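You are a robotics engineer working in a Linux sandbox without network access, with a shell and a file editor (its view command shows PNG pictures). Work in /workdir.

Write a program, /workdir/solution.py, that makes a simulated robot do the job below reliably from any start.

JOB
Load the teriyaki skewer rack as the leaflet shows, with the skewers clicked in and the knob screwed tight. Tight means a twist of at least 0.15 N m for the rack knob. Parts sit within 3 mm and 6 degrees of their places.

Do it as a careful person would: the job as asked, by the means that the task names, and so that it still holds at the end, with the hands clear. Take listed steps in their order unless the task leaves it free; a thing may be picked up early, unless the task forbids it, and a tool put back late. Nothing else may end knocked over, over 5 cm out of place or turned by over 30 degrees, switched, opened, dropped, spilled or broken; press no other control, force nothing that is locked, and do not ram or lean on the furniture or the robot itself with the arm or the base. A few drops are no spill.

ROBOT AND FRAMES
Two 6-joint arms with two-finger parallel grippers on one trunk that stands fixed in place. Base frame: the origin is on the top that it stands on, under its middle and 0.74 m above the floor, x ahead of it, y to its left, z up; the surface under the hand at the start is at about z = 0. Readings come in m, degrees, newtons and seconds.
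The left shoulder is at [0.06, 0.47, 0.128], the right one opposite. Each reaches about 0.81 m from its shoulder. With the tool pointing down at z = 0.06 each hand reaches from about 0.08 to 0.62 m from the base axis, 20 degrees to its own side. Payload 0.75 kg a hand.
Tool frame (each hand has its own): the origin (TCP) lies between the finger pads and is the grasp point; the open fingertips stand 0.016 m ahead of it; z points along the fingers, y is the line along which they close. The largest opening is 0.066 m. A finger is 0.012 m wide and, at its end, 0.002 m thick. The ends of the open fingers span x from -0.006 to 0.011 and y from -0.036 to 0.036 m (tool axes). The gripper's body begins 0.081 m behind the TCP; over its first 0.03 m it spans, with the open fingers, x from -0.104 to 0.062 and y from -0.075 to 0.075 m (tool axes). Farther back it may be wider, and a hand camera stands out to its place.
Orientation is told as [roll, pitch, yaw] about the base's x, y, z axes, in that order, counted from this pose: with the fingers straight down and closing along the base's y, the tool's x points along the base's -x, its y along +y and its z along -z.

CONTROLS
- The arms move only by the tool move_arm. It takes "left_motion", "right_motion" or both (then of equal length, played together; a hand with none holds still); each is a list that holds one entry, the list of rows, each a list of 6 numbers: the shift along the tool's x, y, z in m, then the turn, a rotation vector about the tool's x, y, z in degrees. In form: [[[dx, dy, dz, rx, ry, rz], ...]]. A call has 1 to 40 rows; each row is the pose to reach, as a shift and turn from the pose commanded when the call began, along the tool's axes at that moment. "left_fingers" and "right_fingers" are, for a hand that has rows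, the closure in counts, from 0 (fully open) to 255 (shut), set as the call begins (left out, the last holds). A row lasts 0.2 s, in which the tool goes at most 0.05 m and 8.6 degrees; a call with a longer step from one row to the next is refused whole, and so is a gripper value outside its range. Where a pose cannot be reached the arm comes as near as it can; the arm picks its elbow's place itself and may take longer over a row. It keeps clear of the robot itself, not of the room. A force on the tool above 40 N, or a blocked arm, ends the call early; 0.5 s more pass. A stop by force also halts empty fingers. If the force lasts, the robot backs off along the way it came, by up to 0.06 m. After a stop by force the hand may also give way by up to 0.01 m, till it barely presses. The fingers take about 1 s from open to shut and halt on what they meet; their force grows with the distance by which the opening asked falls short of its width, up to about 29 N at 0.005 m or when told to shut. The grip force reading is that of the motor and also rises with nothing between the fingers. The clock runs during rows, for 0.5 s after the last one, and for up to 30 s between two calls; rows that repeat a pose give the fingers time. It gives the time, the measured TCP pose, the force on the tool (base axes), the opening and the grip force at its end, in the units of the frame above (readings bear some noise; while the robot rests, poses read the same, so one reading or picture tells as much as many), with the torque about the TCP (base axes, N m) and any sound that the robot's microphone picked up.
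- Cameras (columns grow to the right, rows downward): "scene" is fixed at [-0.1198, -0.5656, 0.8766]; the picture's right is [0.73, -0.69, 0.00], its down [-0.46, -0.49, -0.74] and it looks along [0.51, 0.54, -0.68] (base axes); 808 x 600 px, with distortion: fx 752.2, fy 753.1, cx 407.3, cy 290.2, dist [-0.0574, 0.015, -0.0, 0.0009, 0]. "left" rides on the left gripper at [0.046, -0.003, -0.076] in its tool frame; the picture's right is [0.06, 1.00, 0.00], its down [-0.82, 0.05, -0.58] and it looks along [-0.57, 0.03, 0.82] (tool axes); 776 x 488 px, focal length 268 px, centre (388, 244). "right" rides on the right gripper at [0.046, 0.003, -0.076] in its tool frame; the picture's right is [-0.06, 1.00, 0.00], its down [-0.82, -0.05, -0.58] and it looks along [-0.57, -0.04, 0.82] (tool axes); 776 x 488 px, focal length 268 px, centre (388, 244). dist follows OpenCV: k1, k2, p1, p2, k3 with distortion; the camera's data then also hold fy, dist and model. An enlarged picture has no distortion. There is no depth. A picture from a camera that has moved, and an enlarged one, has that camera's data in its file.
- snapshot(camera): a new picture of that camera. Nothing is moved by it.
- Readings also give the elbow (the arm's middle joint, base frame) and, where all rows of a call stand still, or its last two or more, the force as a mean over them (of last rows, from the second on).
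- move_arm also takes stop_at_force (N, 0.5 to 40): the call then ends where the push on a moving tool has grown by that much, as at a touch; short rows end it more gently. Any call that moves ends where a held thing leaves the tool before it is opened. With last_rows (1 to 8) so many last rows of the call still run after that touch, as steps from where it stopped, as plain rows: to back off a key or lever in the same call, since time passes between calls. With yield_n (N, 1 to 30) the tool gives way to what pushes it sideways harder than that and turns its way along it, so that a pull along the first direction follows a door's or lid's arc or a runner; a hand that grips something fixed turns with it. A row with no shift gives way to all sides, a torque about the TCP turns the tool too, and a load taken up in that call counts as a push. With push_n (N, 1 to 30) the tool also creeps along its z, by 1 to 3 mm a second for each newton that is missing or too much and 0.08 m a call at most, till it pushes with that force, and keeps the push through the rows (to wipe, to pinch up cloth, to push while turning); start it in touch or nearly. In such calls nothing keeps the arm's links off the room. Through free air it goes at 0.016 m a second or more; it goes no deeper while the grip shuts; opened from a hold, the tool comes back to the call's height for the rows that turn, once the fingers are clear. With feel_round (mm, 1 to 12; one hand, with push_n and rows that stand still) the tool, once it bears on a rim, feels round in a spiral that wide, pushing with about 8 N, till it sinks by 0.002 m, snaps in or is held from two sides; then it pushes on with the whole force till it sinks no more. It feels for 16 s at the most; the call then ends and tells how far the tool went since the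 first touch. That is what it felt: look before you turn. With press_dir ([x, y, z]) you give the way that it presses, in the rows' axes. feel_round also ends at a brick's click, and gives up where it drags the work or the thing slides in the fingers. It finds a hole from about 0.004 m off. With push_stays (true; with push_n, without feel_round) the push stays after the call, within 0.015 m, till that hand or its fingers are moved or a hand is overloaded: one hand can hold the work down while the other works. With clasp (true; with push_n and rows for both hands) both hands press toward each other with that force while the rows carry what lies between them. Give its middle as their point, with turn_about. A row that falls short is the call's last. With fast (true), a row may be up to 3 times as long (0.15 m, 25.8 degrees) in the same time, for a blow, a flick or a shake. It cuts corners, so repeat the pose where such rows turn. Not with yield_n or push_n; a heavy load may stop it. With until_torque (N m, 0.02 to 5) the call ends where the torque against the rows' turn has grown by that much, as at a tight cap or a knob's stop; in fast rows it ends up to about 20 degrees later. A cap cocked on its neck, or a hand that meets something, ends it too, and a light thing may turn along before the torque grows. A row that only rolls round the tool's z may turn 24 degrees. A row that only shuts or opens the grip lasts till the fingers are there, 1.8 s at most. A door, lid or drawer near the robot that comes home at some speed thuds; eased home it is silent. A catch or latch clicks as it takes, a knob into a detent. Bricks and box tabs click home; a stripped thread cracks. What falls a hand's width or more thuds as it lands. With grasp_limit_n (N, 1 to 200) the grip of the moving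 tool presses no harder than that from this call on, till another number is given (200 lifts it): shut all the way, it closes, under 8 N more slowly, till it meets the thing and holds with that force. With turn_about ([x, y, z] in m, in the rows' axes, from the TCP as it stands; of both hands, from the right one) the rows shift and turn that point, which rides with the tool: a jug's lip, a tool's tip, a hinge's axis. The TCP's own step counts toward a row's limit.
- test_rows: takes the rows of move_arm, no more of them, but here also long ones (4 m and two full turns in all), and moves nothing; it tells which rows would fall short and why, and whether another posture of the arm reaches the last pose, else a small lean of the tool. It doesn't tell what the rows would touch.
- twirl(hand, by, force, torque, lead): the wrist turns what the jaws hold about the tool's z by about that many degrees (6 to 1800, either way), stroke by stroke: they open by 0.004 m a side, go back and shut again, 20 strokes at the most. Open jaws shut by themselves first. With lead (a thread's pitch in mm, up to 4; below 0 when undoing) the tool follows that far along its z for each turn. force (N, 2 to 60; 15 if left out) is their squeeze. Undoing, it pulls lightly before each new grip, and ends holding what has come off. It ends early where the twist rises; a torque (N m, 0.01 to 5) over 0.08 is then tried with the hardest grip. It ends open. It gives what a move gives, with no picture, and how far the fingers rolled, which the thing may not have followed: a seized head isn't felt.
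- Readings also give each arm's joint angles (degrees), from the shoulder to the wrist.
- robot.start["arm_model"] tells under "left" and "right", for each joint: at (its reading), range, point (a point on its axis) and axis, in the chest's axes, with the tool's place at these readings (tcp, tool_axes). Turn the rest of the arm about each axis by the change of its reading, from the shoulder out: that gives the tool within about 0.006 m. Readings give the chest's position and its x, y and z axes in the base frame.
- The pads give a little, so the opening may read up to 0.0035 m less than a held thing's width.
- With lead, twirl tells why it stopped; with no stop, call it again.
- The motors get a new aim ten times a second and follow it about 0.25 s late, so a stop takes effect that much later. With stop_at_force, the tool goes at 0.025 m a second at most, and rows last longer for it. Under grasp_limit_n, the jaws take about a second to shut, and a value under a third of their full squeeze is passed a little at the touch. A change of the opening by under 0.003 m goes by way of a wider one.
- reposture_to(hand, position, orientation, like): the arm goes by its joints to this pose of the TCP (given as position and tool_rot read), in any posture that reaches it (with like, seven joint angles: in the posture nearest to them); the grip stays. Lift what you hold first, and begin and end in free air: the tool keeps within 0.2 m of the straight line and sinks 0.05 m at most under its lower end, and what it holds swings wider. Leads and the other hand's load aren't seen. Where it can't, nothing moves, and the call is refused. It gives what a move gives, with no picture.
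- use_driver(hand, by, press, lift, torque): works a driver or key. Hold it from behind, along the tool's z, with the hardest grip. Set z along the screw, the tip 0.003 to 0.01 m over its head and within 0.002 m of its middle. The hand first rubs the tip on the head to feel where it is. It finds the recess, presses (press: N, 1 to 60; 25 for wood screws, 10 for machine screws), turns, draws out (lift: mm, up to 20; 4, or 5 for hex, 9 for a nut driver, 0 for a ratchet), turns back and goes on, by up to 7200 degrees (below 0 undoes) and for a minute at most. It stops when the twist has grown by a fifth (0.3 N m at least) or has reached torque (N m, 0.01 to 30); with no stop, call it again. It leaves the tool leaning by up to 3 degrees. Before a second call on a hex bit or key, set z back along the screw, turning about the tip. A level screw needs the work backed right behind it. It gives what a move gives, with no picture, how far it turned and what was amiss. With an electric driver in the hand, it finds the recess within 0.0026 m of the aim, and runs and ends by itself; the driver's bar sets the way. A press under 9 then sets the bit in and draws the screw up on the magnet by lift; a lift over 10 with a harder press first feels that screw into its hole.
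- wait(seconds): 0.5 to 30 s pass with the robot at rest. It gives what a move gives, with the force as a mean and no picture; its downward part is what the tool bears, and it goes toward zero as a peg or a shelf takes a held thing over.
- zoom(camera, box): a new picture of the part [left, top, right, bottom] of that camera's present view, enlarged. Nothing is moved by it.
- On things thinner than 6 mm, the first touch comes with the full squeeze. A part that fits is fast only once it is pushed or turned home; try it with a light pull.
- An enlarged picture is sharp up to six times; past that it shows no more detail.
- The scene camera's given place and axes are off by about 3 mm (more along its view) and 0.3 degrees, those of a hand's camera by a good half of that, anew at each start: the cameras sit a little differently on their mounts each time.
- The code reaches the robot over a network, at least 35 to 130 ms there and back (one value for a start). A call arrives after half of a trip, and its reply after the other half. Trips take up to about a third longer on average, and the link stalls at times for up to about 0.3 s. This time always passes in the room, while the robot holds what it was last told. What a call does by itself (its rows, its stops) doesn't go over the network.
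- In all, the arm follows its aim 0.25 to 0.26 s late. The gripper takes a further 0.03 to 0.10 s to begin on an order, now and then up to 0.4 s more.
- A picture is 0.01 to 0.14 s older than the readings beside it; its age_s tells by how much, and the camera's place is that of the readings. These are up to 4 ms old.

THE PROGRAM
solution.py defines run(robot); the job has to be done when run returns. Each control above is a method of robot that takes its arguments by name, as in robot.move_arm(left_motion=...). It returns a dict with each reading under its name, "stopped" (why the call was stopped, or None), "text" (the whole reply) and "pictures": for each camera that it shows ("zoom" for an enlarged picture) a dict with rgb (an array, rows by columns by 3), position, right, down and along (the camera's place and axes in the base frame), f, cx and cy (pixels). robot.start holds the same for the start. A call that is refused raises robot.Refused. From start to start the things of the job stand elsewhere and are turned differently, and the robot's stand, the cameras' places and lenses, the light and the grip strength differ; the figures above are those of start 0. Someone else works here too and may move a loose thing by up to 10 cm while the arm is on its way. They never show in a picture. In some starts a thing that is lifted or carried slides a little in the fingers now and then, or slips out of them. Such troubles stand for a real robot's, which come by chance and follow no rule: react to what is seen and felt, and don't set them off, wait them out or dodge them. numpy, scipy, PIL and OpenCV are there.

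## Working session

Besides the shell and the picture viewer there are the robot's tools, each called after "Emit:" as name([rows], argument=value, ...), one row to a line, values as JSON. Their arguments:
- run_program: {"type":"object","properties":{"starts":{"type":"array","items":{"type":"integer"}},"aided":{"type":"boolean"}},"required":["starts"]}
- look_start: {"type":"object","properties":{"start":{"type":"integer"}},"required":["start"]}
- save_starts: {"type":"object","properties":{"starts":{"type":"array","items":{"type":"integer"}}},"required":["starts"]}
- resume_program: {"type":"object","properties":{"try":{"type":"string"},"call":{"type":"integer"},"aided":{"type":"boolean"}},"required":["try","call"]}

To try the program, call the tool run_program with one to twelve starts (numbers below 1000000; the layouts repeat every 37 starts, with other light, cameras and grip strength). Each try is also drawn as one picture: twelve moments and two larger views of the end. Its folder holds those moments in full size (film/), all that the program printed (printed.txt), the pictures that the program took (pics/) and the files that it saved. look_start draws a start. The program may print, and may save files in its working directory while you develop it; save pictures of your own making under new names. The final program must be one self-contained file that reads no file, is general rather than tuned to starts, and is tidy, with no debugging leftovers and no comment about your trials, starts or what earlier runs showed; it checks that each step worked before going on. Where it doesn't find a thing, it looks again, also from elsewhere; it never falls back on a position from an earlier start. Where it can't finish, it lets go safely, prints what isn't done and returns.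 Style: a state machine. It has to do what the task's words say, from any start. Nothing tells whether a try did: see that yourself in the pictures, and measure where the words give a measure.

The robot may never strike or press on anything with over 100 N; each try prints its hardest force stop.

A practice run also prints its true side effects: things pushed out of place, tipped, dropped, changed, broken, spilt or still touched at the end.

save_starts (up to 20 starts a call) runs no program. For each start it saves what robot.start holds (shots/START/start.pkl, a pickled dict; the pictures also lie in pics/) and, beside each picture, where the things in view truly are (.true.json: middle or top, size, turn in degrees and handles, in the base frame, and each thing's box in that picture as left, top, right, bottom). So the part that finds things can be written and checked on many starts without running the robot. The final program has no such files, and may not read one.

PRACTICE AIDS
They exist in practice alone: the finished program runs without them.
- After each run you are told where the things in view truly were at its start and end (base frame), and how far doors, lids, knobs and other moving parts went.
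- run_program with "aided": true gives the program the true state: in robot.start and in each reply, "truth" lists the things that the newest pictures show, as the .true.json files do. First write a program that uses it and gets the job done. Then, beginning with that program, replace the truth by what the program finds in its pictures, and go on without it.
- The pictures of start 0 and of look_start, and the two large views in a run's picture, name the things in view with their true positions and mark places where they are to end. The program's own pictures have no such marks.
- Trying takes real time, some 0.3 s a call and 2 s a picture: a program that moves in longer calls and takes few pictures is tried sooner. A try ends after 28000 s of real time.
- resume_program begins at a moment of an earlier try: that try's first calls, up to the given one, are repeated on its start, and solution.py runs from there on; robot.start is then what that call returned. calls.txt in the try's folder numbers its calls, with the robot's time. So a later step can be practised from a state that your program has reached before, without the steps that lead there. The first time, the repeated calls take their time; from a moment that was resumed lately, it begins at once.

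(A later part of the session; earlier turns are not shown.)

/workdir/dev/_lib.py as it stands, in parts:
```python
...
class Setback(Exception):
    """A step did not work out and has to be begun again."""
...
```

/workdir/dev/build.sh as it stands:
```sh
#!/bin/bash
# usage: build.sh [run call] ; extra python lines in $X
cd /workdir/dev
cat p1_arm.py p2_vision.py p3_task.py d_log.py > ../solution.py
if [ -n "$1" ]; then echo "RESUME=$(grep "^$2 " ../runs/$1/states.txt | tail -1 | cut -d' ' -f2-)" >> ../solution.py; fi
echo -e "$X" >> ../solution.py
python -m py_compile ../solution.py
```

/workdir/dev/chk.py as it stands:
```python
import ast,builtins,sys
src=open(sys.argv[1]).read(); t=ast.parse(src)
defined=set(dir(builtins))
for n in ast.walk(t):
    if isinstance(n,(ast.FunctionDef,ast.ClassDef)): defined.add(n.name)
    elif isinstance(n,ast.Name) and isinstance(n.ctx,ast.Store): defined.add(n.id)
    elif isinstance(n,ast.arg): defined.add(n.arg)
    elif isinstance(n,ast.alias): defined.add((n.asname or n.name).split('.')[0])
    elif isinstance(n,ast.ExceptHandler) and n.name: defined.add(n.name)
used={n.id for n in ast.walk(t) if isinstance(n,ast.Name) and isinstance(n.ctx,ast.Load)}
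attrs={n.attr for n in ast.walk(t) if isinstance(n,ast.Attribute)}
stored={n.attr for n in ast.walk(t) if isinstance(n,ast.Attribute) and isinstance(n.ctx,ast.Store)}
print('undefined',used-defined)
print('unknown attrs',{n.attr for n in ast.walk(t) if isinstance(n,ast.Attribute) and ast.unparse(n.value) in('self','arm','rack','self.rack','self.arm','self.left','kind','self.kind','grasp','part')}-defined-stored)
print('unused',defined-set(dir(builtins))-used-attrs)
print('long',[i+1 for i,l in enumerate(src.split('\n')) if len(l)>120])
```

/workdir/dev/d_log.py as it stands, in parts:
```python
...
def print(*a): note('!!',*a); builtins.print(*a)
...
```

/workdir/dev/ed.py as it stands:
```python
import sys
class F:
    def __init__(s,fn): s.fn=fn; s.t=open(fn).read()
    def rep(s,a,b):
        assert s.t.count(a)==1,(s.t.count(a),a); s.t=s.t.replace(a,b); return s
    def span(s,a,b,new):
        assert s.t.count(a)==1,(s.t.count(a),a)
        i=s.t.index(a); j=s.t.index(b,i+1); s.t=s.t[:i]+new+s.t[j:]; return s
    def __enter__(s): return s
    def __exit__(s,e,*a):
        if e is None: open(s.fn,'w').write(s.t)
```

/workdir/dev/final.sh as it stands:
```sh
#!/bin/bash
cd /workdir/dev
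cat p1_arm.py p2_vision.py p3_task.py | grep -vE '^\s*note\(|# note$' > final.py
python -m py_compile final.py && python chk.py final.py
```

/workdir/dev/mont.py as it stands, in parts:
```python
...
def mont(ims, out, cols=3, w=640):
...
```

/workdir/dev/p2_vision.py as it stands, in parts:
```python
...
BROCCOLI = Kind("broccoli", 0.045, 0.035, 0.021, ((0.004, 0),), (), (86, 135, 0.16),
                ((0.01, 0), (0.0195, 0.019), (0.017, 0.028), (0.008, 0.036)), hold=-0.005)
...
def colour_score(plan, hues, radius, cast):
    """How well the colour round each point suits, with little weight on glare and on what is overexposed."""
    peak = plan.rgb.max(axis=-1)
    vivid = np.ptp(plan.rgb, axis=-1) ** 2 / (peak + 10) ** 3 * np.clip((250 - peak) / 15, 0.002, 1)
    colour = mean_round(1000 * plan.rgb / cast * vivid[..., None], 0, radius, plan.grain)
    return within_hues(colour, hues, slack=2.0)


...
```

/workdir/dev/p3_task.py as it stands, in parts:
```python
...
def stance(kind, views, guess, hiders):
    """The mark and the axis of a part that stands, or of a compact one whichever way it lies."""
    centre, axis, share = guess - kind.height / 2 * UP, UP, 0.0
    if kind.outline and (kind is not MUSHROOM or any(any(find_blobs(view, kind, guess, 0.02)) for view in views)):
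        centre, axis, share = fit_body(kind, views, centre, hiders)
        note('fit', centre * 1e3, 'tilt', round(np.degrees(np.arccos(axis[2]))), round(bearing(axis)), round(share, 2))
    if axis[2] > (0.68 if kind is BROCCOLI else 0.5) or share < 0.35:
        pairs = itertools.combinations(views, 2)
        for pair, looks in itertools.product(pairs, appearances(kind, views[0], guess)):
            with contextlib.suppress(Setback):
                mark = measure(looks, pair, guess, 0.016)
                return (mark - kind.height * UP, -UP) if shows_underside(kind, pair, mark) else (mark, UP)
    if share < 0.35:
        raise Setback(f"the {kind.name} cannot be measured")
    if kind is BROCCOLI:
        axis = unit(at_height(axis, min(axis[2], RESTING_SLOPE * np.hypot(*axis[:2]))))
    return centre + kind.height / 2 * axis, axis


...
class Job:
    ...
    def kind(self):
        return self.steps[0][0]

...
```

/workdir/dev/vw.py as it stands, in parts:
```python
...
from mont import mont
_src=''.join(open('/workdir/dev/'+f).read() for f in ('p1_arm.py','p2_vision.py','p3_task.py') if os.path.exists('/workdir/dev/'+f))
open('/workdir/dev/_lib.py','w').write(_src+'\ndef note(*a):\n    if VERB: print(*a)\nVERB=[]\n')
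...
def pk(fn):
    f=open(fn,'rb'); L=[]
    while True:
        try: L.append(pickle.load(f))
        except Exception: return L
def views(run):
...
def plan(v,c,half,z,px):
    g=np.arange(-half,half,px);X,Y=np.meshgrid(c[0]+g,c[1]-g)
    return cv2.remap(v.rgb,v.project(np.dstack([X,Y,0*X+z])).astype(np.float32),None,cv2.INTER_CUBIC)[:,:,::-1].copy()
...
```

```bash
cd /workdir/dev; cat > /tmp/ed4.py <<'EOF'
import sys; sys.path.insert(0,'/workdir/dev')
from ed import F
with F('p2_vision.py') as f:
    f.rep('''with little weight on glare and on what is overexposed."""''','''with little weight on glare and on what is washed out."""''')
    f.rep('''    vivid = np.ptp(plan.rgb, axis=-1) ** 2 / (peak + 10) ** 3 * np.clip((250 - peak) / 15, 0.002, 1)
''','''    sound = np.maximum((250 - peak) / 15, (115 - (plan.rgb / cast).min(axis=-1)) / 25).clip(0.002, 1)
    vivid = np.ptp(plan.rgb, axis=-1) ** 2 / (peak + 10) ** 3 * sound
''')
with F('p3_task.py') as f:
    f.rep('''    if axis[2] > (0.68 if kind is BROCCOLI else 0.5) or share < 0.35:
''','''    if share < -0.2:
        raise Setback(f"the colours are not those of the {kind.name}")
    if axis[2] > (0.68 if kind is BROCCOLI else 0.5) or share < 0.35:
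''')
EOF
python /tmp/ed4.py; python - <<'EOF'
from vw import *
name='032_start121';T={n:d.get('truth') for n,nm,kw,d,dt in pk('/workdir/runs/'+name+'/log.pkl') if isinstance(d,dict)};V={v.n:v for v in views(name)};ims=[]
for n in (1667,1671,1770):
    t=[t for t in T[n] if t['name'][:4] in('mush','pine') and t['centre'][2]<.04];print([(x['name'][:4],x['centre']) for x in t])
    ims.append(plan(V[n],[x for x in t if x['name'][0]=='m'][0]['centre'],.045,.03,.0004))
mont(ims,'/workdir/pics/m1.png',3,220)
EOF
```

```text
[('mush', [0.198, 0.082, 0.011]), ('mush', [0.147, 0.032, 0.011]), ('pine', [0.196, 0.081, 0.03]), ('pine', [0.347, -0.092, 0.018]), ('pine', [0.352, -0.164, 0.018])]
[('mush', [0.198, 0.082, 0.011]), ('mush', [0.147, 0.032, 0.011]), ('pine', [0.196, 0.081, 0.03]), ('pine', [0.347, -0.092, 0.018]), ('pine', [0.352, -0.164, 0.018])]
[('mush', [0.198, 0.084, 0.011]), ('mush', [0.147, 0.032, 0.011]), ('pine', [0.199, 0.085, 0.03]), ('pine', [0.352, -0.164, 0.018])]
```

View /workdir/pics/m1.png

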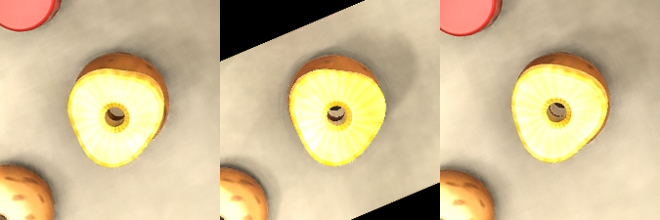

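```bash
cd /workdir/dev; ./final.sh; X="" ./build.sh
```

```text
undefined set()
unknown attrs {'_replace'}
unused {'_', 'run', '__init__'}
long []
```

Emit:
run_program(starts=[1054,1052,1031,121,1017,1046,1012,1103,1066,1010,1011,1002], aided=true)

```text
start 1054: the program ran to its end; ended at 2285 s after 1605 calls; force stops 0; side effects: none; picture: runs/044_start1054/film.png
truly, at the start (base frame, m): skewer rack middle [0.379, 0.141, 0.094], turned -93.0 degrees; chicken chunk middle [0.239, 0.496, 0.02], turned 92.0 degrees; chicken chunk middle [0.242, 0.424, 0.02], turned 139.0 degrees; chicken chunk middle [0.245, 0.352, 0.02], turned -174.0 degrees; mushroom cap middle [0.303, -0.022, 0.021], turned 120.0 degrees; mushroom cap middle [0.302, -0.094, 0.021], turned 167.0 degrees; mushroom cap middle [0.301, -0.166, 0.021], turned -146.0 degrees; chicken chunk middle [0.311, 0.499, 0.02], turned 154.0 degrees; chicken chunk middle [0.314, 0.427, 0.02], turned -159.0 degrees; chicken chunk middle [0.317, 0.355, 0.02], turned -112.0 degrees; pineapple chunk middle [0.373, -0.023, 0.018], turned -178.0 degrees; pineapple chunk middle [0.373, -0.096, 0.018], turned -131.0 degrees; pineapple chunk middle [0.373, -0.168, 0.018], turned -84.0 degrees; broccoli crown middle [0.447, -0.023, 0.029], turned -147.0 degrees; broccoli crown middle [0.445, -0.095, 0.029], turned -100.0 degrees; broccoli crown middle [0.444, -0.167, 0.029], turned -53.0 degrees
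truly, at the end (base frame, m): skewer rack middle [0.379, 0.141, 0.094], turned -93.0 degrees; chicken chunk middle [0.405, 0.089, 0.042], turned 12.0 degrees; chicken chunk middle [0.321, 0.143, 0.042], turned 105.0 degrees; chicken chunk middle [0.411, 0.188, 0.042], turned 160.0 degrees; mushroom cap middle [0.405, 0.09, 0.065], turned 93.0 degrees; mushroom cap middle [0.32, 0.145, 0.065], turned 173.0 degrees; mushroom cap middle [0.41, 0.189, 0.065], turned -127.0 degrees; chicken chunk middle [0.406, 0.088, 0.088], turned 100.0 degrees; chicken chunk middle [0.321, 0.143, 0.088], turned 160.0 degrees; chicken chunk middle [0.411, 0.188, 0.088], turned -150.0 degrees; pineapple chunk middle [0.404, 0.089, 0.108], turned 167.0 degrees; pineapple chunk middle [0.32, 0.143, 0.108], turned -120.0 degrees; pineapple chunk middle [0.412, 0.188, 0.108], turned -41.0 degrees; broccoli crown middle [0.404, 0.09, 0.135], turned -144.0 degrees; broccoli crown middle [0.321, 0.143, 0.135], turned -93.0 degrees; broccoli crown middle [0.41, 0.19, 0.135], turned -3.0 degrees
thread: the piece sticks on the tip
The knob is down and tightened with 0.28 N m.

start 1052: the program ran to its end; ended at 1992 s after 1509 calls; force stops 0; side effects: none; picture: runs/044_start1052/film.png
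truly, at the start (base frame, m): skewer rack middle [0.388, 0.136, 0.094], turned -89.0 degrees; chicken chunk middle [0.227, 0.481, 0.02], turned 98.0 degrees; chicken chunk middle [0.237, 0.41, 0.02], turned 145.0 degrees; chicken chunk middle [0.247, 0.339, 0.02], turned -168.0 degrees; mushroom cap middle [0.282, -0.026, 0.021], turned 120.0 degrees; mushroom cap middle [0.281, -0.098, 0.021], turned 167.0 degrees; mushroom cap middle [0.28, -0.17, 0.021], turned -146.0 degrees; chicken chunk middle [0.299, 0.491, 0.02], turned 160.0 degrees; chicken chunk middle [0.308, 0.42, 0.02], turned -153.0 degrees; chicken chunk middle [0.318, 0.349, 0.02], turned -106.0 degrees; pineapple chunk middle [0.352, -0.027, 0.018], turned -178.0 degrees; pineapple chunk middle [0.352, -0.101, 0.018], turned -131.0 degrees; pineapple chunk middle [0.352, -0.173, 0.018], turned -84.0 degrees; broccoli crown middle [0.426, -0.028, 0.029], turned -147.0 degrees; broccoli crown middle [0.425, -0.1, 0.029], turned -100.0 degrees; broccoli crown middle [0.424, -0.172, 0.029], turned -53.0 degrees
truly, at the end (base frame, m): skewer rack middle [0.387, 0.138, 0.094], turned -89.0 degrees; chicken chunk middle [0.417, 0.088, 0.042], turned -79.0 degrees; chicken chunk middle [0.329, 0.136, 0.042], turned 121.0 degrees; chicken chunk middle [0.329, 0.138, 0.088], turned 169.0 degrees; mushroom cap middle [0.418, 0.089, 0.065], turned -173.0 degrees; mushroom cap middle [0.329, 0.136, 0.065], turned -179.0 degrees; mushroom cap middle [0.417, 0.188, 0.065], turned -137.0 degrees; chicken chunk middle [0.415, 0.19, 0.042], turned 95.0 degrees; chicken chunk middle [0.417, 0.089, 0.088], turned 175.0 degrees; chicken chunk middle [0.414, 0.19, 0.088], turned -148.0 degrees; pineapple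 chunk middle [0.415, 0.089, 0.108], turned -164.0 degrees; pineapple chunk middle [0.329, 0.136, 0.108], turned -117.0 degrees; pineapple chunk middle [0.416, 0.189, 0.108], turned -63.0 degrees; broccoli crown middle [0.417, 0.089, 0.135], turned -145.0 degrees; broccoli crown middle [0.328, 0.138, 0.135], turned -92.0 degrees; broccoli crown middle [0.415, 0.19, 0.135], turned -25.0 degrees
pick: the fingers have missed the mushroom
The knob is down and tightened with 0.30 N m.

start 1031: the program ran to its end; ended at 1887 s after 1396 calls; force stops 0; side effects: none; picture: runs/044_start1031/film.png
truly, at the start (base frame, m): skewer rack middle [0.408, 0.131, 0.094], turned -91.0 degrees; chicken chunk middle [0.261, 0.489, 0.02], turned 82.0 degrees; chicken chunk middle [0.251, 0.418, 0.02], turned 129.0 degrees; chicken chunk middle [0.241, 0.346, 0.02], turned 176.0 degrees; mushroom cap middle [0.237, -0.028, 0.021], turned 123.0 degrees; mushroom cap middle [0.239, -0.1, 0.021], turned 170.0 degrees; mushroom cap middle [0.242, -0.172, 0.021], turned -143.0 degrees; chicken chunk middle [0.332, 0.479, 0.02], turned 144.0 degrees; chicken chunk middle [0.322, 0.408, 0.02], turned -169.0 degrees; chicken chunk middle [0.313, 0.337, 0.02], turned -122.0 degrees; pineapple chunk middle [0.307, -0.026, 0.018], turned -175.0 degrees; pineapple chunk middle [0.31, -0.099, 0.018], turned -128.0 degrees; pineapple chunk middle [0.314, -0.171, 0.018], turned -81.0 degrees; broccoli crown middle [0.381, -0.022, 0.029], turned -144.0 degrees; broccoli crown middle [0.383, -0.094, 0.029], turned -97.0 degrees; broccoli crown middle [0.385, -0.167, 0.029], turned -50.0 degrees
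truly, at the end (base frame, m): skewer rack middle [0.408, 0.131, 0.094], turned -91.0 degrees; chicken chunk middle [0.352, 0.131, 0.042], turned 35.0 degrees; chicken chunk middle [0.436, 0.081, 0.042], turned 99.0 degrees; chicken chunk middle [0.439, 0.181, 0.042], turned 148.0 degrees; mushroom cap middle [0.439, 0.08, 0.065], turned 148.0 degrees; mushroom cap middle [0.351, 0.133, 0.065], turned -166.0 degrees; mushroom cap middle [0.44, 0.181, 0.065], turned -134.0 degrees; chicken chunk middle [0.351, 0.131, 0.088], turned 90.0 degrees; chicken chunk middle [0.439, 0.08, 0.088], turned 156.0 degrees; chicken chunk middle [0.44, 0.181, 0.088], turned -158.0 degrees; pineapple chunk middle [0.436, 0.079, 0.108], turned -143.0 degrees; pineapple chunk middle [0.351, 0.131, 0.108], turned -112.0 degrees; pineapple chunk middle [0.441, 0.179, 0.108], turned -55.0 degrees; broccoli crown middle [0.437, 0.082, 0.135], turned -111.0 degrees; broccoli crown middle [0.35, 0.134, 0.135], turned -87.0 degrees; broccoli crown middle [0.437, 0.182, 0.135], turned -19.0 degrees
The knob is down and tightened with 0.25 N m.

start 121: the program ran to its end; ended at 2152 s after 1521 calls; force stops 0; side effects: none; picture: runs/044_start121/film.png
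truly, at the start (base frame, m): skewer rack middle [0.361, 0.145, 0.094], turned -90.0 degrees; chicken chunk middle [0.233, 0.452, 0.02], turned 95.0 degrees; chicken chunk middle [0.238, 0.38, 0.02], turned 142.0 degrees; chicken chunk middle [0.244, 0.309, 0.02], turned -171.0 degrees; mushroom cap middle [0.264, -0.022, 0.021], turned 125.0 degrees; mushroom cap middle [0.269, -0.094, 0.021], turned 172.0 degrees; mushroom cap middle [0.274, -0.166, 0.021], turned -141.0 degrees; chicken chunk middle [0.304, 0.458, 0.02], turned 157.0 degrees; chicken chunk middle [0.31, 0.386, 0.02], turned -156.0 degrees; chicken chunk middle [0.316, 0.315, 0.02], turned -109.0 degrees; pineapple chunk middle [0.334, -0.017, 0.018], turned -173.0 degrees; pineapple chunk middle [0.34, -0.09, 0.018], turned -126.0 degrees; pineapple chunk middle [0.346, -0.162, 0.018], turned -79.0 degrees; broccoli crown middle [0.408, -0.011, 0.029], turned -142.0 degrees; broccoli crown middle [0.413, -0.083, 0.029], turned -95.0 degrees; broccoli crown middle [0.417, -0.155, 0.029], turned -48.0 degrees
truly, at the end (base frame, m): skewer rack middle [0.361, 0.145, 0.094], turned -90.0 degrees; chicken chunk middle [0.389, 0.097, 0.042], turned -48.0 degrees; chicken chunk middle [0.301, 0.146, 0.042], turned 128.0 degrees; chicken chunk middle [0.39, 0.197, 0.042], turned 153.0 degrees; mushroom cap middle [0.391, 0.094, 0.065], turned -60.0 degrees; mushroom cap middle [0.303, 0.147, 0.065], turned -9.0 degrees; mushroom cap middle [0.389, 0.197, 0.065], turned -139.0 degrees; chicken chunk middle [0.39, 0.094, 0.088], turned 114.0 degrees; chicken chunk middle [0.302, 0.147, 0.088], turned 168.0 degrees; chicken chunk middle [0.389, 0.197, 0.088], turned -152.0 degrees; pineapple chunk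 middle [0.39, 0.096, 0.108], turned 114.0 degrees; pineapple chunk middle [0.302, 0.146, 0.108], turned -117.0 degrees; pineapple chunk middle [0.391, 0.195, 0.108], turned -39.0 degrees; broccoli crown middle [0.391, 0.097, 0.135], turned 179.0 degrees; broccoli crown middle [0.302, 0.146, 0.135], turned -91.0 degrees; broccoli crown middle [0.389, 0.196, 0.135], turned -18.0 degrees
approach: the colours are not those of the chicken
The knob is down and tightened with 0.31 N m.

start 1017: the program ran to its end; ended at 2319 s after 1692 calls; force stops 0; side effects: none; picture: runs/044_start1017/film.png
truly, at the start (base frame, m): skewer rack middle [0.379, 0.141, 0.094], turned -93.0 degrees; chicken chunk middle [0.239, 0.496, 0.02], turned 92.0 degrees; chicken chunk middle [0.242, 0.424, 0.02], turned 139.0 degrees; chicken chunk middle [0.245, 0.352, 0.02], turned -174.0 degrees; mushroom cap middle [0.303, -0.022, 0.021], turned 120.0 degrees; mushroom cap middle [0.302, -0.094, 0.021], turned 167.0 degrees; mushroom cap middle [0.301, -0.166, 0.021], turned -146.0 degrees; chicken chunk middle [0.311, 0.499, 0.02], turned 154.0 degrees; chicken chunk middle [0.314, 0.427, 0.02], turned -159.0 degrees; chicken chunk middle [0.317, 0.355, 0.02], turned -112.0 degrees; pineapple chunk middle [0.373, -0.023, 0.018], turned -178.0 degrees; pineapple chunk middle [0.373, -0.096, 0.018], turned -131.0 degrees; pineapple chunk middle [0.373, -0.168, 0.018], turned -84.0 degrees; broccoli crown middle [0.447, -0.023, 0.029], turned -147.0 degrees; broccoli crown middle [0.445, -0.095, 0.029], turned -100.0 degrees; broccoli crown middle [0.444, -0.167, 0.029], turned -53.0 degrees
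truly, at the end (base frame, m): skewer rack middle [0.379, 0.141, 0.094], turned -93.0 degrees; chicken chunk middle [0.405, 0.09, 0.042], turned 12.0 degrees; chicken chunk middle [0.321, 0.145, 0.042], turned 103.0 degrees; chicken chunk middle [0.41, 0.19, 0.042], turned 160.0 degrees; mushroom cap middle [0.404, 0.09, 0.065], turned 138.0 degrees; mushroom cap middle [0.321, 0.145, 0.065], turned 178.0 degrees; mushroom cap middle [0.409, 0.191, 0.065], turned -138.0 degrees; chicken chunk middle [0.405, 0.088, 0.088], turned 100.0 degrees; chicken chunk middle [0.32, 0.146, 0.088], turned 160.0 degrees; chicken chunk middle [0.409, 0.191, 0.088], turned -151.0 degrees; pineapple chunk middle [0.403, 0.091, 0.108], turned 167.0 degrees; pineapple chunk middle [0.319, 0.143, 0.108], turned -119.0 degrees; pineapple chunk middle [0.41, 0.189, 0.108], turned -67.0 degrees; broccoli crown middle [0.404, 0.091, 0.135], turned -95.0 degrees; broccoli crown middle [0.32, 0.145, 0.135], turned -68.0 degrees; broccoli crown middle [0.409, 0.191, 0.135], turned -27.0 degrees
The knob is down and tightened with 0.32 N m.

start 1046: the program ran to its end; ended at 1842 s after 1318 calls; force stops 0; side effects: none; picture: runs/044_start1046/film.png
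truly, at the start (base frame, m): skewer rack middle [0.361, 0.145, 0.094], turned -90.0 degrees; chicken chunk middle [0.233, 0.452, 0.02], turned 95.0 degrees; chicken chunk middle [0.238, 0.38, 0.02], turned 142.0 degrees; chicken chunk middle [0.244, 0.309, 0.02], turned -171.0 degrees; mushroom cap middle [0.264, -0.022, 0.021], turned 125.0 degrees; mushroom cap middle [0.269, -0.094, 0.021], turned 172.0 degrees; mushroom cap middle [0.274, -0.166, 0.021], turned -141.0 degrees; chicken chunk middle [0.304, 0.458, 0.02], turned 157.0 degrees; chicken chunk middle [0.31, 0.386, 0.02], turned -156.0 degrees; chicken chunk middle [0.316, 0.315, 0.02], turned -109.0 degrees; pineapple chunk middle [0.334, -0.017, 0.018], turned -173.0 degrees; pineapple chunk middle [0.34, -0.09, 0.018], turned -126.0 degrees; pineapple chunk middle [0.346, -0.162, 0.018], turned -79.0 degrees; broccoli crown middle [0.408, -0.011, 0.029], turned -142.0 degrees; broccoli crown middle [0.413, -0.083, 0.029], turned -95.0 degrees; broccoli crown middle [0.417, -0.155, 0.029], turned -48.0 degrees
truly, at the end (base frame, m): skewer rack middle [0.297, 0.174, 0.094], turned -89.0 degrees; chicken chunk middle [0.327, 0.126, 0.042], turned 73.0 degrees; chicken chunk middle [0.238, 0.173, 0.042], turned 122.0 degrees; chicken chunk middle [0.325, 0.224, 0.042], turned 161.0 degrees; mushroom cap middle [0.327, 0.125, 0.065], turned -93.0 degrees; mushroom cap middle [0.24, 0.172, 0.065], turned -177.0 degrees; mushroom cap middle [0.324, 0.224, 0.065], turned -141.0 degrees; chicken chunk middle [0.327, 0.124, 0.088], turned -125.0 degrees; chicken chunk middle [0.24, 0.173, 0.088], turned 163.0 degrees; chicken chunk middle [0.324, 0.225, 0.088], turned -120.0 degrees; pineapple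 chunk middle [0.328, 0.124, 0.108], turned -39.0 degrees; pineapple chunk middle [0.237, 0.172, 0.108], turned -122.0 degrees; pineapple chunk middle [0.325, 0.224, 0.108], turned -60.0 degrees; broccoli crown middle [0.326, 0.125, 0.135], turned -142.0 degrees; broccoli crown middle [0.238, 0.174, 0.135], turned -95.0 degrees; broccoli crown middle [0.324, 0.226, 0.135], turned -38.0 degrees
The knob is down and tightened with 0.26 N m.

start 1012: the program ran to its end; ended at 2099 s after 1522 calls; force stops 0; side effects: none; picture: runs/044_start1012/film.png
truly, at the start (base frame, m): skewer rack middle [0.395, 0.144, 0.094], turned -91.0 degrees; chicken chunk middle [0.203, 0.488, 0.02], turned 103.0 degrees; chicken chunk middle [0.219, 0.418, 0.02], turned 150.0 degrees; chicken chunk middle [0.235, 0.348, 0.02], turned -163.0 degrees; mushroom cap middle [0.266, -0.021, 0.021], turned 125.0 degrees; mushroom cap middle [0.27, -0.093, 0.021], turned 172.0 degrees; mushroom cap middle [0.275, -0.164, 0.021], turned -141.0 degrees; chicken chunk middle [0.273, 0.505, 0.02], turned 165.0 degrees; chicken chunk middle [0.289, 0.434, 0.02], turned -148.0 degrees; chicken chunk middle [0.305, 0.364, 0.02], turned -101.0 degrees; pineapple chunk middle [0.336, -0.016, 0.018], turned -173.0 degrees; pineapple chunk middle [0.341, -0.089, 0.018], turned -126.0 degrees; pineapple chunk middle [0.347, -0.161, 0.018], turned -79.0 degrees; broccoli crown middle [0.41, -0.011, 0.029], turned -142.0 degrees; broccoli crown middle [0.414, -0.083, 0.029], turned -95.0 degrees; broccoli crown middle [0.418, -0.155, 0.029], turned -48.0 degrees
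truly, at the end (base frame, m): skewer rack middle [0.396, 0.144, 0.094], turned -91.0 degrees; chicken chunk middle [0.426, 0.193, 0.088], turned 33.0 degrees; chicken chunk middle [0.424, 0.092, 0.042], turned -117.0 degrees; chicken chunk middle [0.424, 0.092, 0.088], turned -113.0 degrees; mushroom cap middle [0.423, 0.092, 0.065], turned 150.0 degrees; mushroom cap middle [0.337, 0.147, 0.065], turned -170.0 degrees; mushroom cap middle [0.427, 0.195, 0.065], turned -137.0 degrees; chicken chunk middle [0.339, 0.145, 0.042], turned 108.0 degrees; chicken chunk middle [0.425, 0.193, 0.042], turned 158.0 degrees; chicken chunk middle [0.339, 0.144, 0.088], turned -133.0 degrees; pineapple chunk middle [0.422, 0.093, 0.108], turned -158.0 degrees; pineapple chunk middle [0.338, 0.143, 0.108], turned -112.0 degrees; pineapple chunk middle [0.427, 0.191, 0.108], turned -57.0 degrees; broccoli crown middle [0.423, 0.094, 0.135], turned -109.0 degrees; broccoli crown middle [0.336, 0.146, 0.135], turned -85.0 degrees; broccoli crown middle [0.425, 0.193, 0.135], turned -18.0 degrees
pick: stopped in row 10 (left hand): the held thing left the tool; the commanded pose is now the measured one
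The knob is down and tightened with 0.31 N m.

start 1103: the program ran to its end; ended at 1796 s after 1358 calls; force stops 0; side effects: none; picture: runs/044_start1103/film.png
truly, at the start (base frame, m): skewer rack middle [0.384, 0.148, 0.094], turned -90.0 degrees; chicken chunk middle [0.218, 0.489, 0.02], turned 104.0 degrees; chicken chunk middle [0.236, 0.419, 0.02], turned 151.0 degrees; chicken chunk middle [0.253, 0.349, 0.02], turned -162.0 degrees; mushroom cap middle [0.22, -0.033, 0.021], turned 120.0 degrees; mushroom cap middle [0.219, -0.105, 0.021], turned 167.0 degrees; mushroom cap middle [0.217, -0.177, 0.021], turned -146.0 degrees; chicken chunk middle [0.288, 0.506, 0.02], turned 166.0 degrees; chicken chunk middle [0.306, 0.436, 0.02], turned -147.0 degrees; chicken chunk middle [0.323, 0.366, 0.02], turned -100.0 degrees; pineapple chunk middle [0.29, -0.034, 0.018], turned -178.0 degrees; pineapple chunk middle [0.29, -0.107, 0.018], turned -131.0 degrees; pineapple chunk middle [0.29, -0.18, 0.018], turned -84.0 degrees; broccoli crown middle [0.364, -0.035, 0.029], turned -147.0 degrees; broccoli crown middle [0.363, -0.107, 0.029], turned -100.0 degrees; broccoli crown middle [0.361, -0.179, 0.029], turned -53.0 degrees
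truly, at the end (base frame, m): skewer rack middle [0.384, 0.148, 0.094], turned -90.0 degrees; chicken chunk middle [0.411, 0.097, 0.042], turned -164.0 degrees; chicken chunk middle [0.324, 0.148, 0.042], turned 128.0 degrees; chicken chunk middle [0.412, 0.198, 0.042], turned 165.0 degrees; mushroom cap middle [0.411, 0.099, 0.065], turned 146.0 degrees; mushroom cap middle [0.326, 0.147, 0.065], turned -170.0 degrees; mushroom cap middle [0.412, 0.197, 0.065], turned -135.0 degrees; chicken chunk middle [0.411, 0.096, 0.088], turned 114.0 degrees; chicken chunk middle [0.324, 0.149, 0.088], turned 171.0 degrees; chicken chunk middle [0.412, 0.198, 0.088], turned -147.0 degrees; pineapple chunk middle [0.412, 0.098, 0.108], turned -160.0 degrees; pineapple chunk middle [0.324, 0.147, 0.108], turned -113.0 degrees; pineapple chunk middle [0.413, 0.196, 0.108], turned -56.0 degrees; broccoli crown middle [0.411, 0.098, 0.135], turned -134.0 degrees; broccoli crown middle [0.324, 0.148, 0.135], turned -87.0 degrees; broccoli crown middle [0.411, 0.197, 0.135], turned -18.0 degrees
The knob is down and tightened with 0.32 N m.

start 1066: the program ran to its end; ended at 1917 s after 1434 calls; force stops 0; side effects: none; picture: runs/044_start1066/film.png
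truly, at the start (base frame, m): skewer rack middle [0.384, 0.148, 0.094], turned -90.0 degrees; chicken chunk middle [0.218, 0.489, 0.02], turned 104.0 degrees; chicken chunk middle [0.235, 0.419, 0.02], turned 151.0 degrees; chicken chunk middle [0.253, 0.349, 0.02], turned -162.0 degrees; mushroom cap middle [0.22, -0.033, 0.021], turned 120.0 degrees; mushroom cap middle [0.219, -0.105, 0.021], turned 167.0 degrees; mushroom cap middle [0.218, -0.177, 0.021], turned -146.0 degrees; chicken chunk middle [0.288, 0.506, 0.02], turned 166.0 degrees; chicken chunk middle [0.305, 0.436, 0.02], turned -147.0 degrees; chicken chunk middle [0.323, 0.366, 0.02], turned -100.0 degrees; pineapple chunk middle [0.29, -0.034, 0.018], turned -178.0 degrees; pineapple chunk middle [0.29, -0.107, 0.018], turned -131.0 degrees; pineapple chunk middle [0.29, -0.18, 0.018], turned -84.0 degrees; broccoli crown middle [0.364, -0.035, 0.029], turned -147.0 degrees; broccoli crown middle [0.363, -0.107, 0.029], turned -100.0 degrees; broccoli crown middle [0.361, -0.179, 0.029], turned -53.0 degrees
truly, at the end (base frame, m): skewer rack middle [0.384, 0.148, 0.094], turned -90.0 degrees; chicken chunk middle [0.411, 0.098, 0.042], turned -143.0 degrees; chicken chunk middle [0.325, 0.148, 0.042], turned 129.0 degrees; chicken chunk middle [0.413, 0.196, 0.042], turned 162.0 degrees; mushroom cap middle [0.413, 0.098, 0.065], turned 150.0 degrees; mushroom cap middle [0.326, 0.148, 0.065], turned -170.0 degrees; mushroom cap middle [0.415, 0.198, 0.065], turned -139.0 degrees; chicken chunk middle [0.411, 0.098, 0.088], turned 119.0 degrees; chicken chunk middle [0.325, 0.147, 0.088], turned 169.0 degrees; chicken chunk middle [0.413, 0.197, 0.088], turned -149.0 degrees; pineapple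 chunk middle [0.41, 0.097, 0.108], turned -159.0 degrees; pineapple chunk middle [0.324, 0.148, 0.108], turned -116.0 degrees; pineapple chunk middle [0.413, 0.195, 0.108], turned -86.0 degrees; broccoli crown middle [0.412, 0.098, 0.135], turned -138.0 degrees; broccoli crown middle [0.325, 0.148, 0.135], turned -87.0 degrees; broccoli crown middle [0.412, 0.197, 0.135], turned -19.0 degrees
approach: the pineapple cannot be measured
The knob is down and tightened with 0.32 N m.

start 1010: the program ran to its end; ended at 1871 s after 1432 calls; force stops 0; side effects: none; picture: runs/044_start1010/film.png
truly, at the start (base frame, m): skewer rack middle [0.361, 0.145, 0.094], turned -90.0 degrees; chicken chunk middle [0.224, 0.477, 0.02], turned 72.0 degrees; chicken chunk middle [0.201, 0.408, 0.02], turned 119.0 degrees; chicken chunk middle [0.179, 0.34, 0.02], turned 166.0 degrees; mushroom cap middle [0.267, -0.025, 0.021], turned 126.0 degrees; mushroom cap middle [0.273, -0.096, 0.021], turned 173.0 degrees; mushroom cap middle [0.279, -0.168, 0.021], turned -140.0 degrees; chicken chunk middle [0.292, 0.454, 0.02], turned 134.0 degrees; chicken chunk middle [0.27, 0.386, 0.02], turned -179.0 degrees; chicken chunk middle [0.247, 0.318, 0.02], turned -132.0 degrees; pineapple chunk middle [0.337, -0.019, 0.018], turned -172.0 degrees; pineapple chunk middle [0.344, -0.092, 0.018], turned -125.0 degrees; pineapple chunk middle [0.351, -0.164, 0.018], turned -78.0 degrees; broccoli crown middle [0.411, -0.012, 0.029], turned -141.0 degrees; broccoli crown middle [0.416, -0.084, 0.029], turned -94.0 degrees; broccoli crown middle [0.422, -0.156, 0.029], turned -47.0 degrees
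truly, at the end (base frame, m): skewer rack middle [0.361, 0.145, 0.094], turned -90.0 degrees; chicken chunk middle [0.302, 0.146, 0.042], turned 164.0 degrees; chicken chunk middle [0.39, 0.094, 0.042], turned -48.0 degrees; chicken chunk middle [0.39, 0.196, 0.042], turned 114.0 degrees; mushroom cap middle [0.39, 0.093, 0.065], turned 146.0 degrees; mushroom cap middle [0.302, 0.146, 0.065], turned -170.0 degrees; mushroom cap middle [0.389, 0.196, 0.065], turned -141.0 degrees; chicken chunk middle [0.304, 0.145, 0.088], turned -137.0 degrees; chicken chunk middle [0.389, 0.097, 0.088], turned 152.0 degrees; chicken chunk middle [0.391, 0.196, 0.088], turned -159.0 degrees; pineapple chunk middle [0.387, 0.096, 0.108], turned 174.0 degrees; pineapple chunk middle [0.302, 0.146, 0.108], turned -116.0 degrees; pineapple chunk middle [0.391, 0.195, 0.108], turned -58.0 degrees; broccoli crown middle [0.389, 0.097, 0.135], turned -136.0 degrees; broccoli crown middle [0.302, 0.147, 0.135], turned -89.0 degrees; broccoli crown middle [0.389, 0.197, 0.135], turned -21.0 degrees
approach: the chicken cannot be measured
The knob is down and tightened with 0.25 N m.

start 1011: the program ran to its end; ended at 2158 s after 1632 calls; force stops 0; side effects: none; picture: runs/044_start1011/film.png
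truly, at the start (base frame, m): skewer rack middle [0.379, 0.096, 0.094], turned -89.0 degrees; chicken chunk middle [0.179, 0.421, 0.02], turned 94.0 degrees; chicken chunk middle [0.183, 0.349, 0.02], turned 141.0 degrees; chicken chunk middle [0.188, 0.277, 0.02], turned -172.0 degrees; mushroom cap middle [0.222, -0.066, 0.021], turned 114.0 degrees; mushroom cap middle [0.213, -0.138, 0.021], turned 161.0 degrees; mushroom cap middle [0.204, -0.209, 0.021], turned -152.0 degrees; chicken chunk middle [0.251, 0.426, 0.02], turned 156.0 degrees; chicken chunk middle [0.255, 0.354, 0.02], turned -157.0 degrees; chicken chunk middle [0.26, 0.282, 0.02], turned -110.0 degrees; pineapple chunk middle [0.292, -0.075, 0.018], turned 176.0 degrees; pineapple chunk middle [0.283, -0.148, 0.018], turned -137.0 degrees; pineapple chunk middle [0.275, -0.22, 0.018], turned -90.0 degrees; broccoli crown middle [0.365, -0.084, 0.029], turned -153.0 degrees; broccoli crown middle [0.356, -0.156, 0.029], turned -106.0 degrees; broccoli crown middle [0.346, -0.227, 0.029], turned -59.0 degrees
truly, at the end (base frame, m): skewer rack middle [0.378, 0.097, 0.094], turned -89.0 degrees; chicken chunk middle [0.405, 0.148, 0.088], turned 29.0 degrees; chicken chunk middle [0.408, 0.048, 0.042], turned 8.0 degrees; chicken chunk middle [0.409, 0.047, 0.088], turned -155.0 degrees; mushroom cap middle [0.409, 0.049, 0.065], turned 141.0 degrees; mushroom cap middle [0.318, 0.096, 0.065], turned 179.0 degrees; mushroom cap middle [0.404, 0.147, 0.065], turned -107.0 degrees; chicken chunk middle [0.318, 0.096, 0.042], turned 126.0 degrees; chicken chunk middle [0.405, 0.148, 0.042], turned 162.0 degrees; chicken chunk middle [0.319, 0.096, 0.088], turned -125.0 degrees; pineapple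 chunk middle [0.407, 0.047, 0.108], turned -168.0 degrees; pineapple chunk middle [0.319, 0.094, 0.108], turned -122.0 degrees; pineapple chunk middle [0.406, 0.147, 0.108], turned -52.0 degrees; broccoli crown middle [0.407, 0.048, 0.135], turned -149.0 degrees; broccoli crown middle [0.318, 0.096, 0.135], turned -49.0 degrees; broccoli crown middle [0.404, 0.147, 0.135], turned -12.0 degrees
pick: stopped in row 9 (left hand): the held thing left the tool; the commanded pose is now the measured one
approach: the knob is not where it was
The knob is down and tightened with 0.28 N m.

start 1002: the program ran to its end; ended at 1981 s after 1459 calls; force stops 0; side effects: none; picture: runs/044_start1002/film.png
truly, at the start (base frame, m): skewer rack middle [0.391, 0.146, 0.094], turned -88.0 degrees; chicken chunk middle [0.198, 0.447, 0.02], turned 109.0 degrees; chicken chunk middle [0.221, 0.378, 0.02], turned 156.0 degrees; chicken chunk middle [0.244, 0.31, 0.02], turned -157.0 degrees; mushroom cap middle [0.274, -0.012, 0.021], turned 116.0 degrees; mushroom cap middle [0.268, -0.084, 0.021], turned 163.0 degrees; mushroom cap middle [0.261, -0.155, 0.021], turned -150.0 degrees; chicken chunk middle [0.266, 0.47, 0.02], turned 171.0 degrees; chicken chunk middle [0.289, 0.401, 0.02], turned -142.0 degrees; chicken chunk middle [0.312, 0.333, 0.02], turned -95.0 degrees; pineapple chunk middle [0.344, -0.018, 0.018], turned 178.0 degrees; pineapple chunk middle [0.338, -0.091, 0.018], turned -135.0 degrees; pineapple chunk middle [0.333, -0.163, 0.018], turned -88.0 degrees; broccoli crown middle [0.418, -0.024, 0.029], turned -151.0 degrees; broccoli crown middle [0.411, -0.096, 0.029], turned -104.0 degrees; broccoli crown middle [0.404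, -0.168, 0.029], turned -57.0 degrees
truly, at the end (base frame, m): skewer rack middle [0.391, 0.147, 0.094], turned -88.0 degrees; chicken chunk middle [0.419, 0.199, 0.042], turned 44.0 degrees; chicken chunk middle [0.421, 0.098, 0.042], turned 117.0 degrees; chicken chunk middle [0.333, 0.145, 0.088], turned -164.0 degrees; mushroom cap middle [0.421, 0.098, 0.065], turned 137.0 degrees; mushroom cap middle [0.332, 0.145, 0.065], turned 179.0 degrees; mushroom cap middle [0.418, 0.199, 0.065], turned -137.0 degrees; chicken chunk middle [0.333, 0.146, 0.042], turned 130.0 degrees; chicken chunk middle [0.422, 0.098, 0.088], turned -174.0 degrees; chicken chunk middle [0.417, 0.199, 0.088], turned -131.0 degrees; pineapple chunk middle [0.42, 0.098, 0.108], turned -157.0 degrees; pineapple chunk middle [0.332, 0.144, 0.108], turned -116.0 degrees; pineapple chunk middle [0.418, 0.198, 0.108], turned -69.0 degrees; broccoli crown middle [0.421, 0.099, 0.135], turned -147.0 degrees; broccoli crown middle [0.331, 0.145, 0.135], turned -103.0 degrees; broccoli crown middle [0.418, 0.199, 0.135], turned -30.0 degrees
The knob is down and tightened with 0.36 N m.
```

```bash
cd /workdir/dev; ./final.sh && cp final.py ../solution.py; wc -l ../solution.py; grep -c "note\|truth\|open(\|pickle" ../solution.py; grep -n "#" ../solution.py | grep -v "# ---" | cut -c1-150; md5sum ../solution.py
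```

```text
undefined set()
unknown attrs {'_replace'}
unused {'__init__', '_', 'run'}
long []
1843 ../solution.py
0
117:    SPAN = 0.592            # from the shoulder to the wrist, at the most
118:    BENDS = (0.35, 2.08)    # of the wrist, between its lock and its end
120:    STIFFNESS = 2300.0      # N/m, downward, with the hand over the rack
518:    level: float            # of the mark over the table, where it is laid out
519:    height: float           # of the mark over the thing's own foot
521:    rings: tuple            # circular edges as (radius, depth under the mark)
522:    surround: tuple = ()    # more of them, which show only before it is picked up
523:    hues: tuple = None      # range of hue in degrees, and least saturation
524:    outline: tuple = ()     # (radius, height) from the foot to the top
525:    hold: float = 0.0       # height of the TCP over the mark in the grip
558:RESTING_SLOPE = 0.62    # of the axis of a broccoli that rests on its crown and its stalk, at the most
1108:    lean: float = 0.0       # the change of tilt that sets the part upright
1154:THREAD = 6 * 360        # degrees from the stud's tip to the knob's seat
1155:TIGHT = 0.15            # N m beyond the wrist's own friction
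1156:WRIST_FRICTION = 0.1    # N m, until it has been measured
1158:# Poses for calibration as x, y, z, tilt, spin, roll, and the places that cover each arm's part of the table.
1172:# What the hands keep off, as balls: the neighbouring workplaces on both sides, and the robot's mast.
685238a772a9af3ba3c99e24c0b354c4  ../solution.py
```

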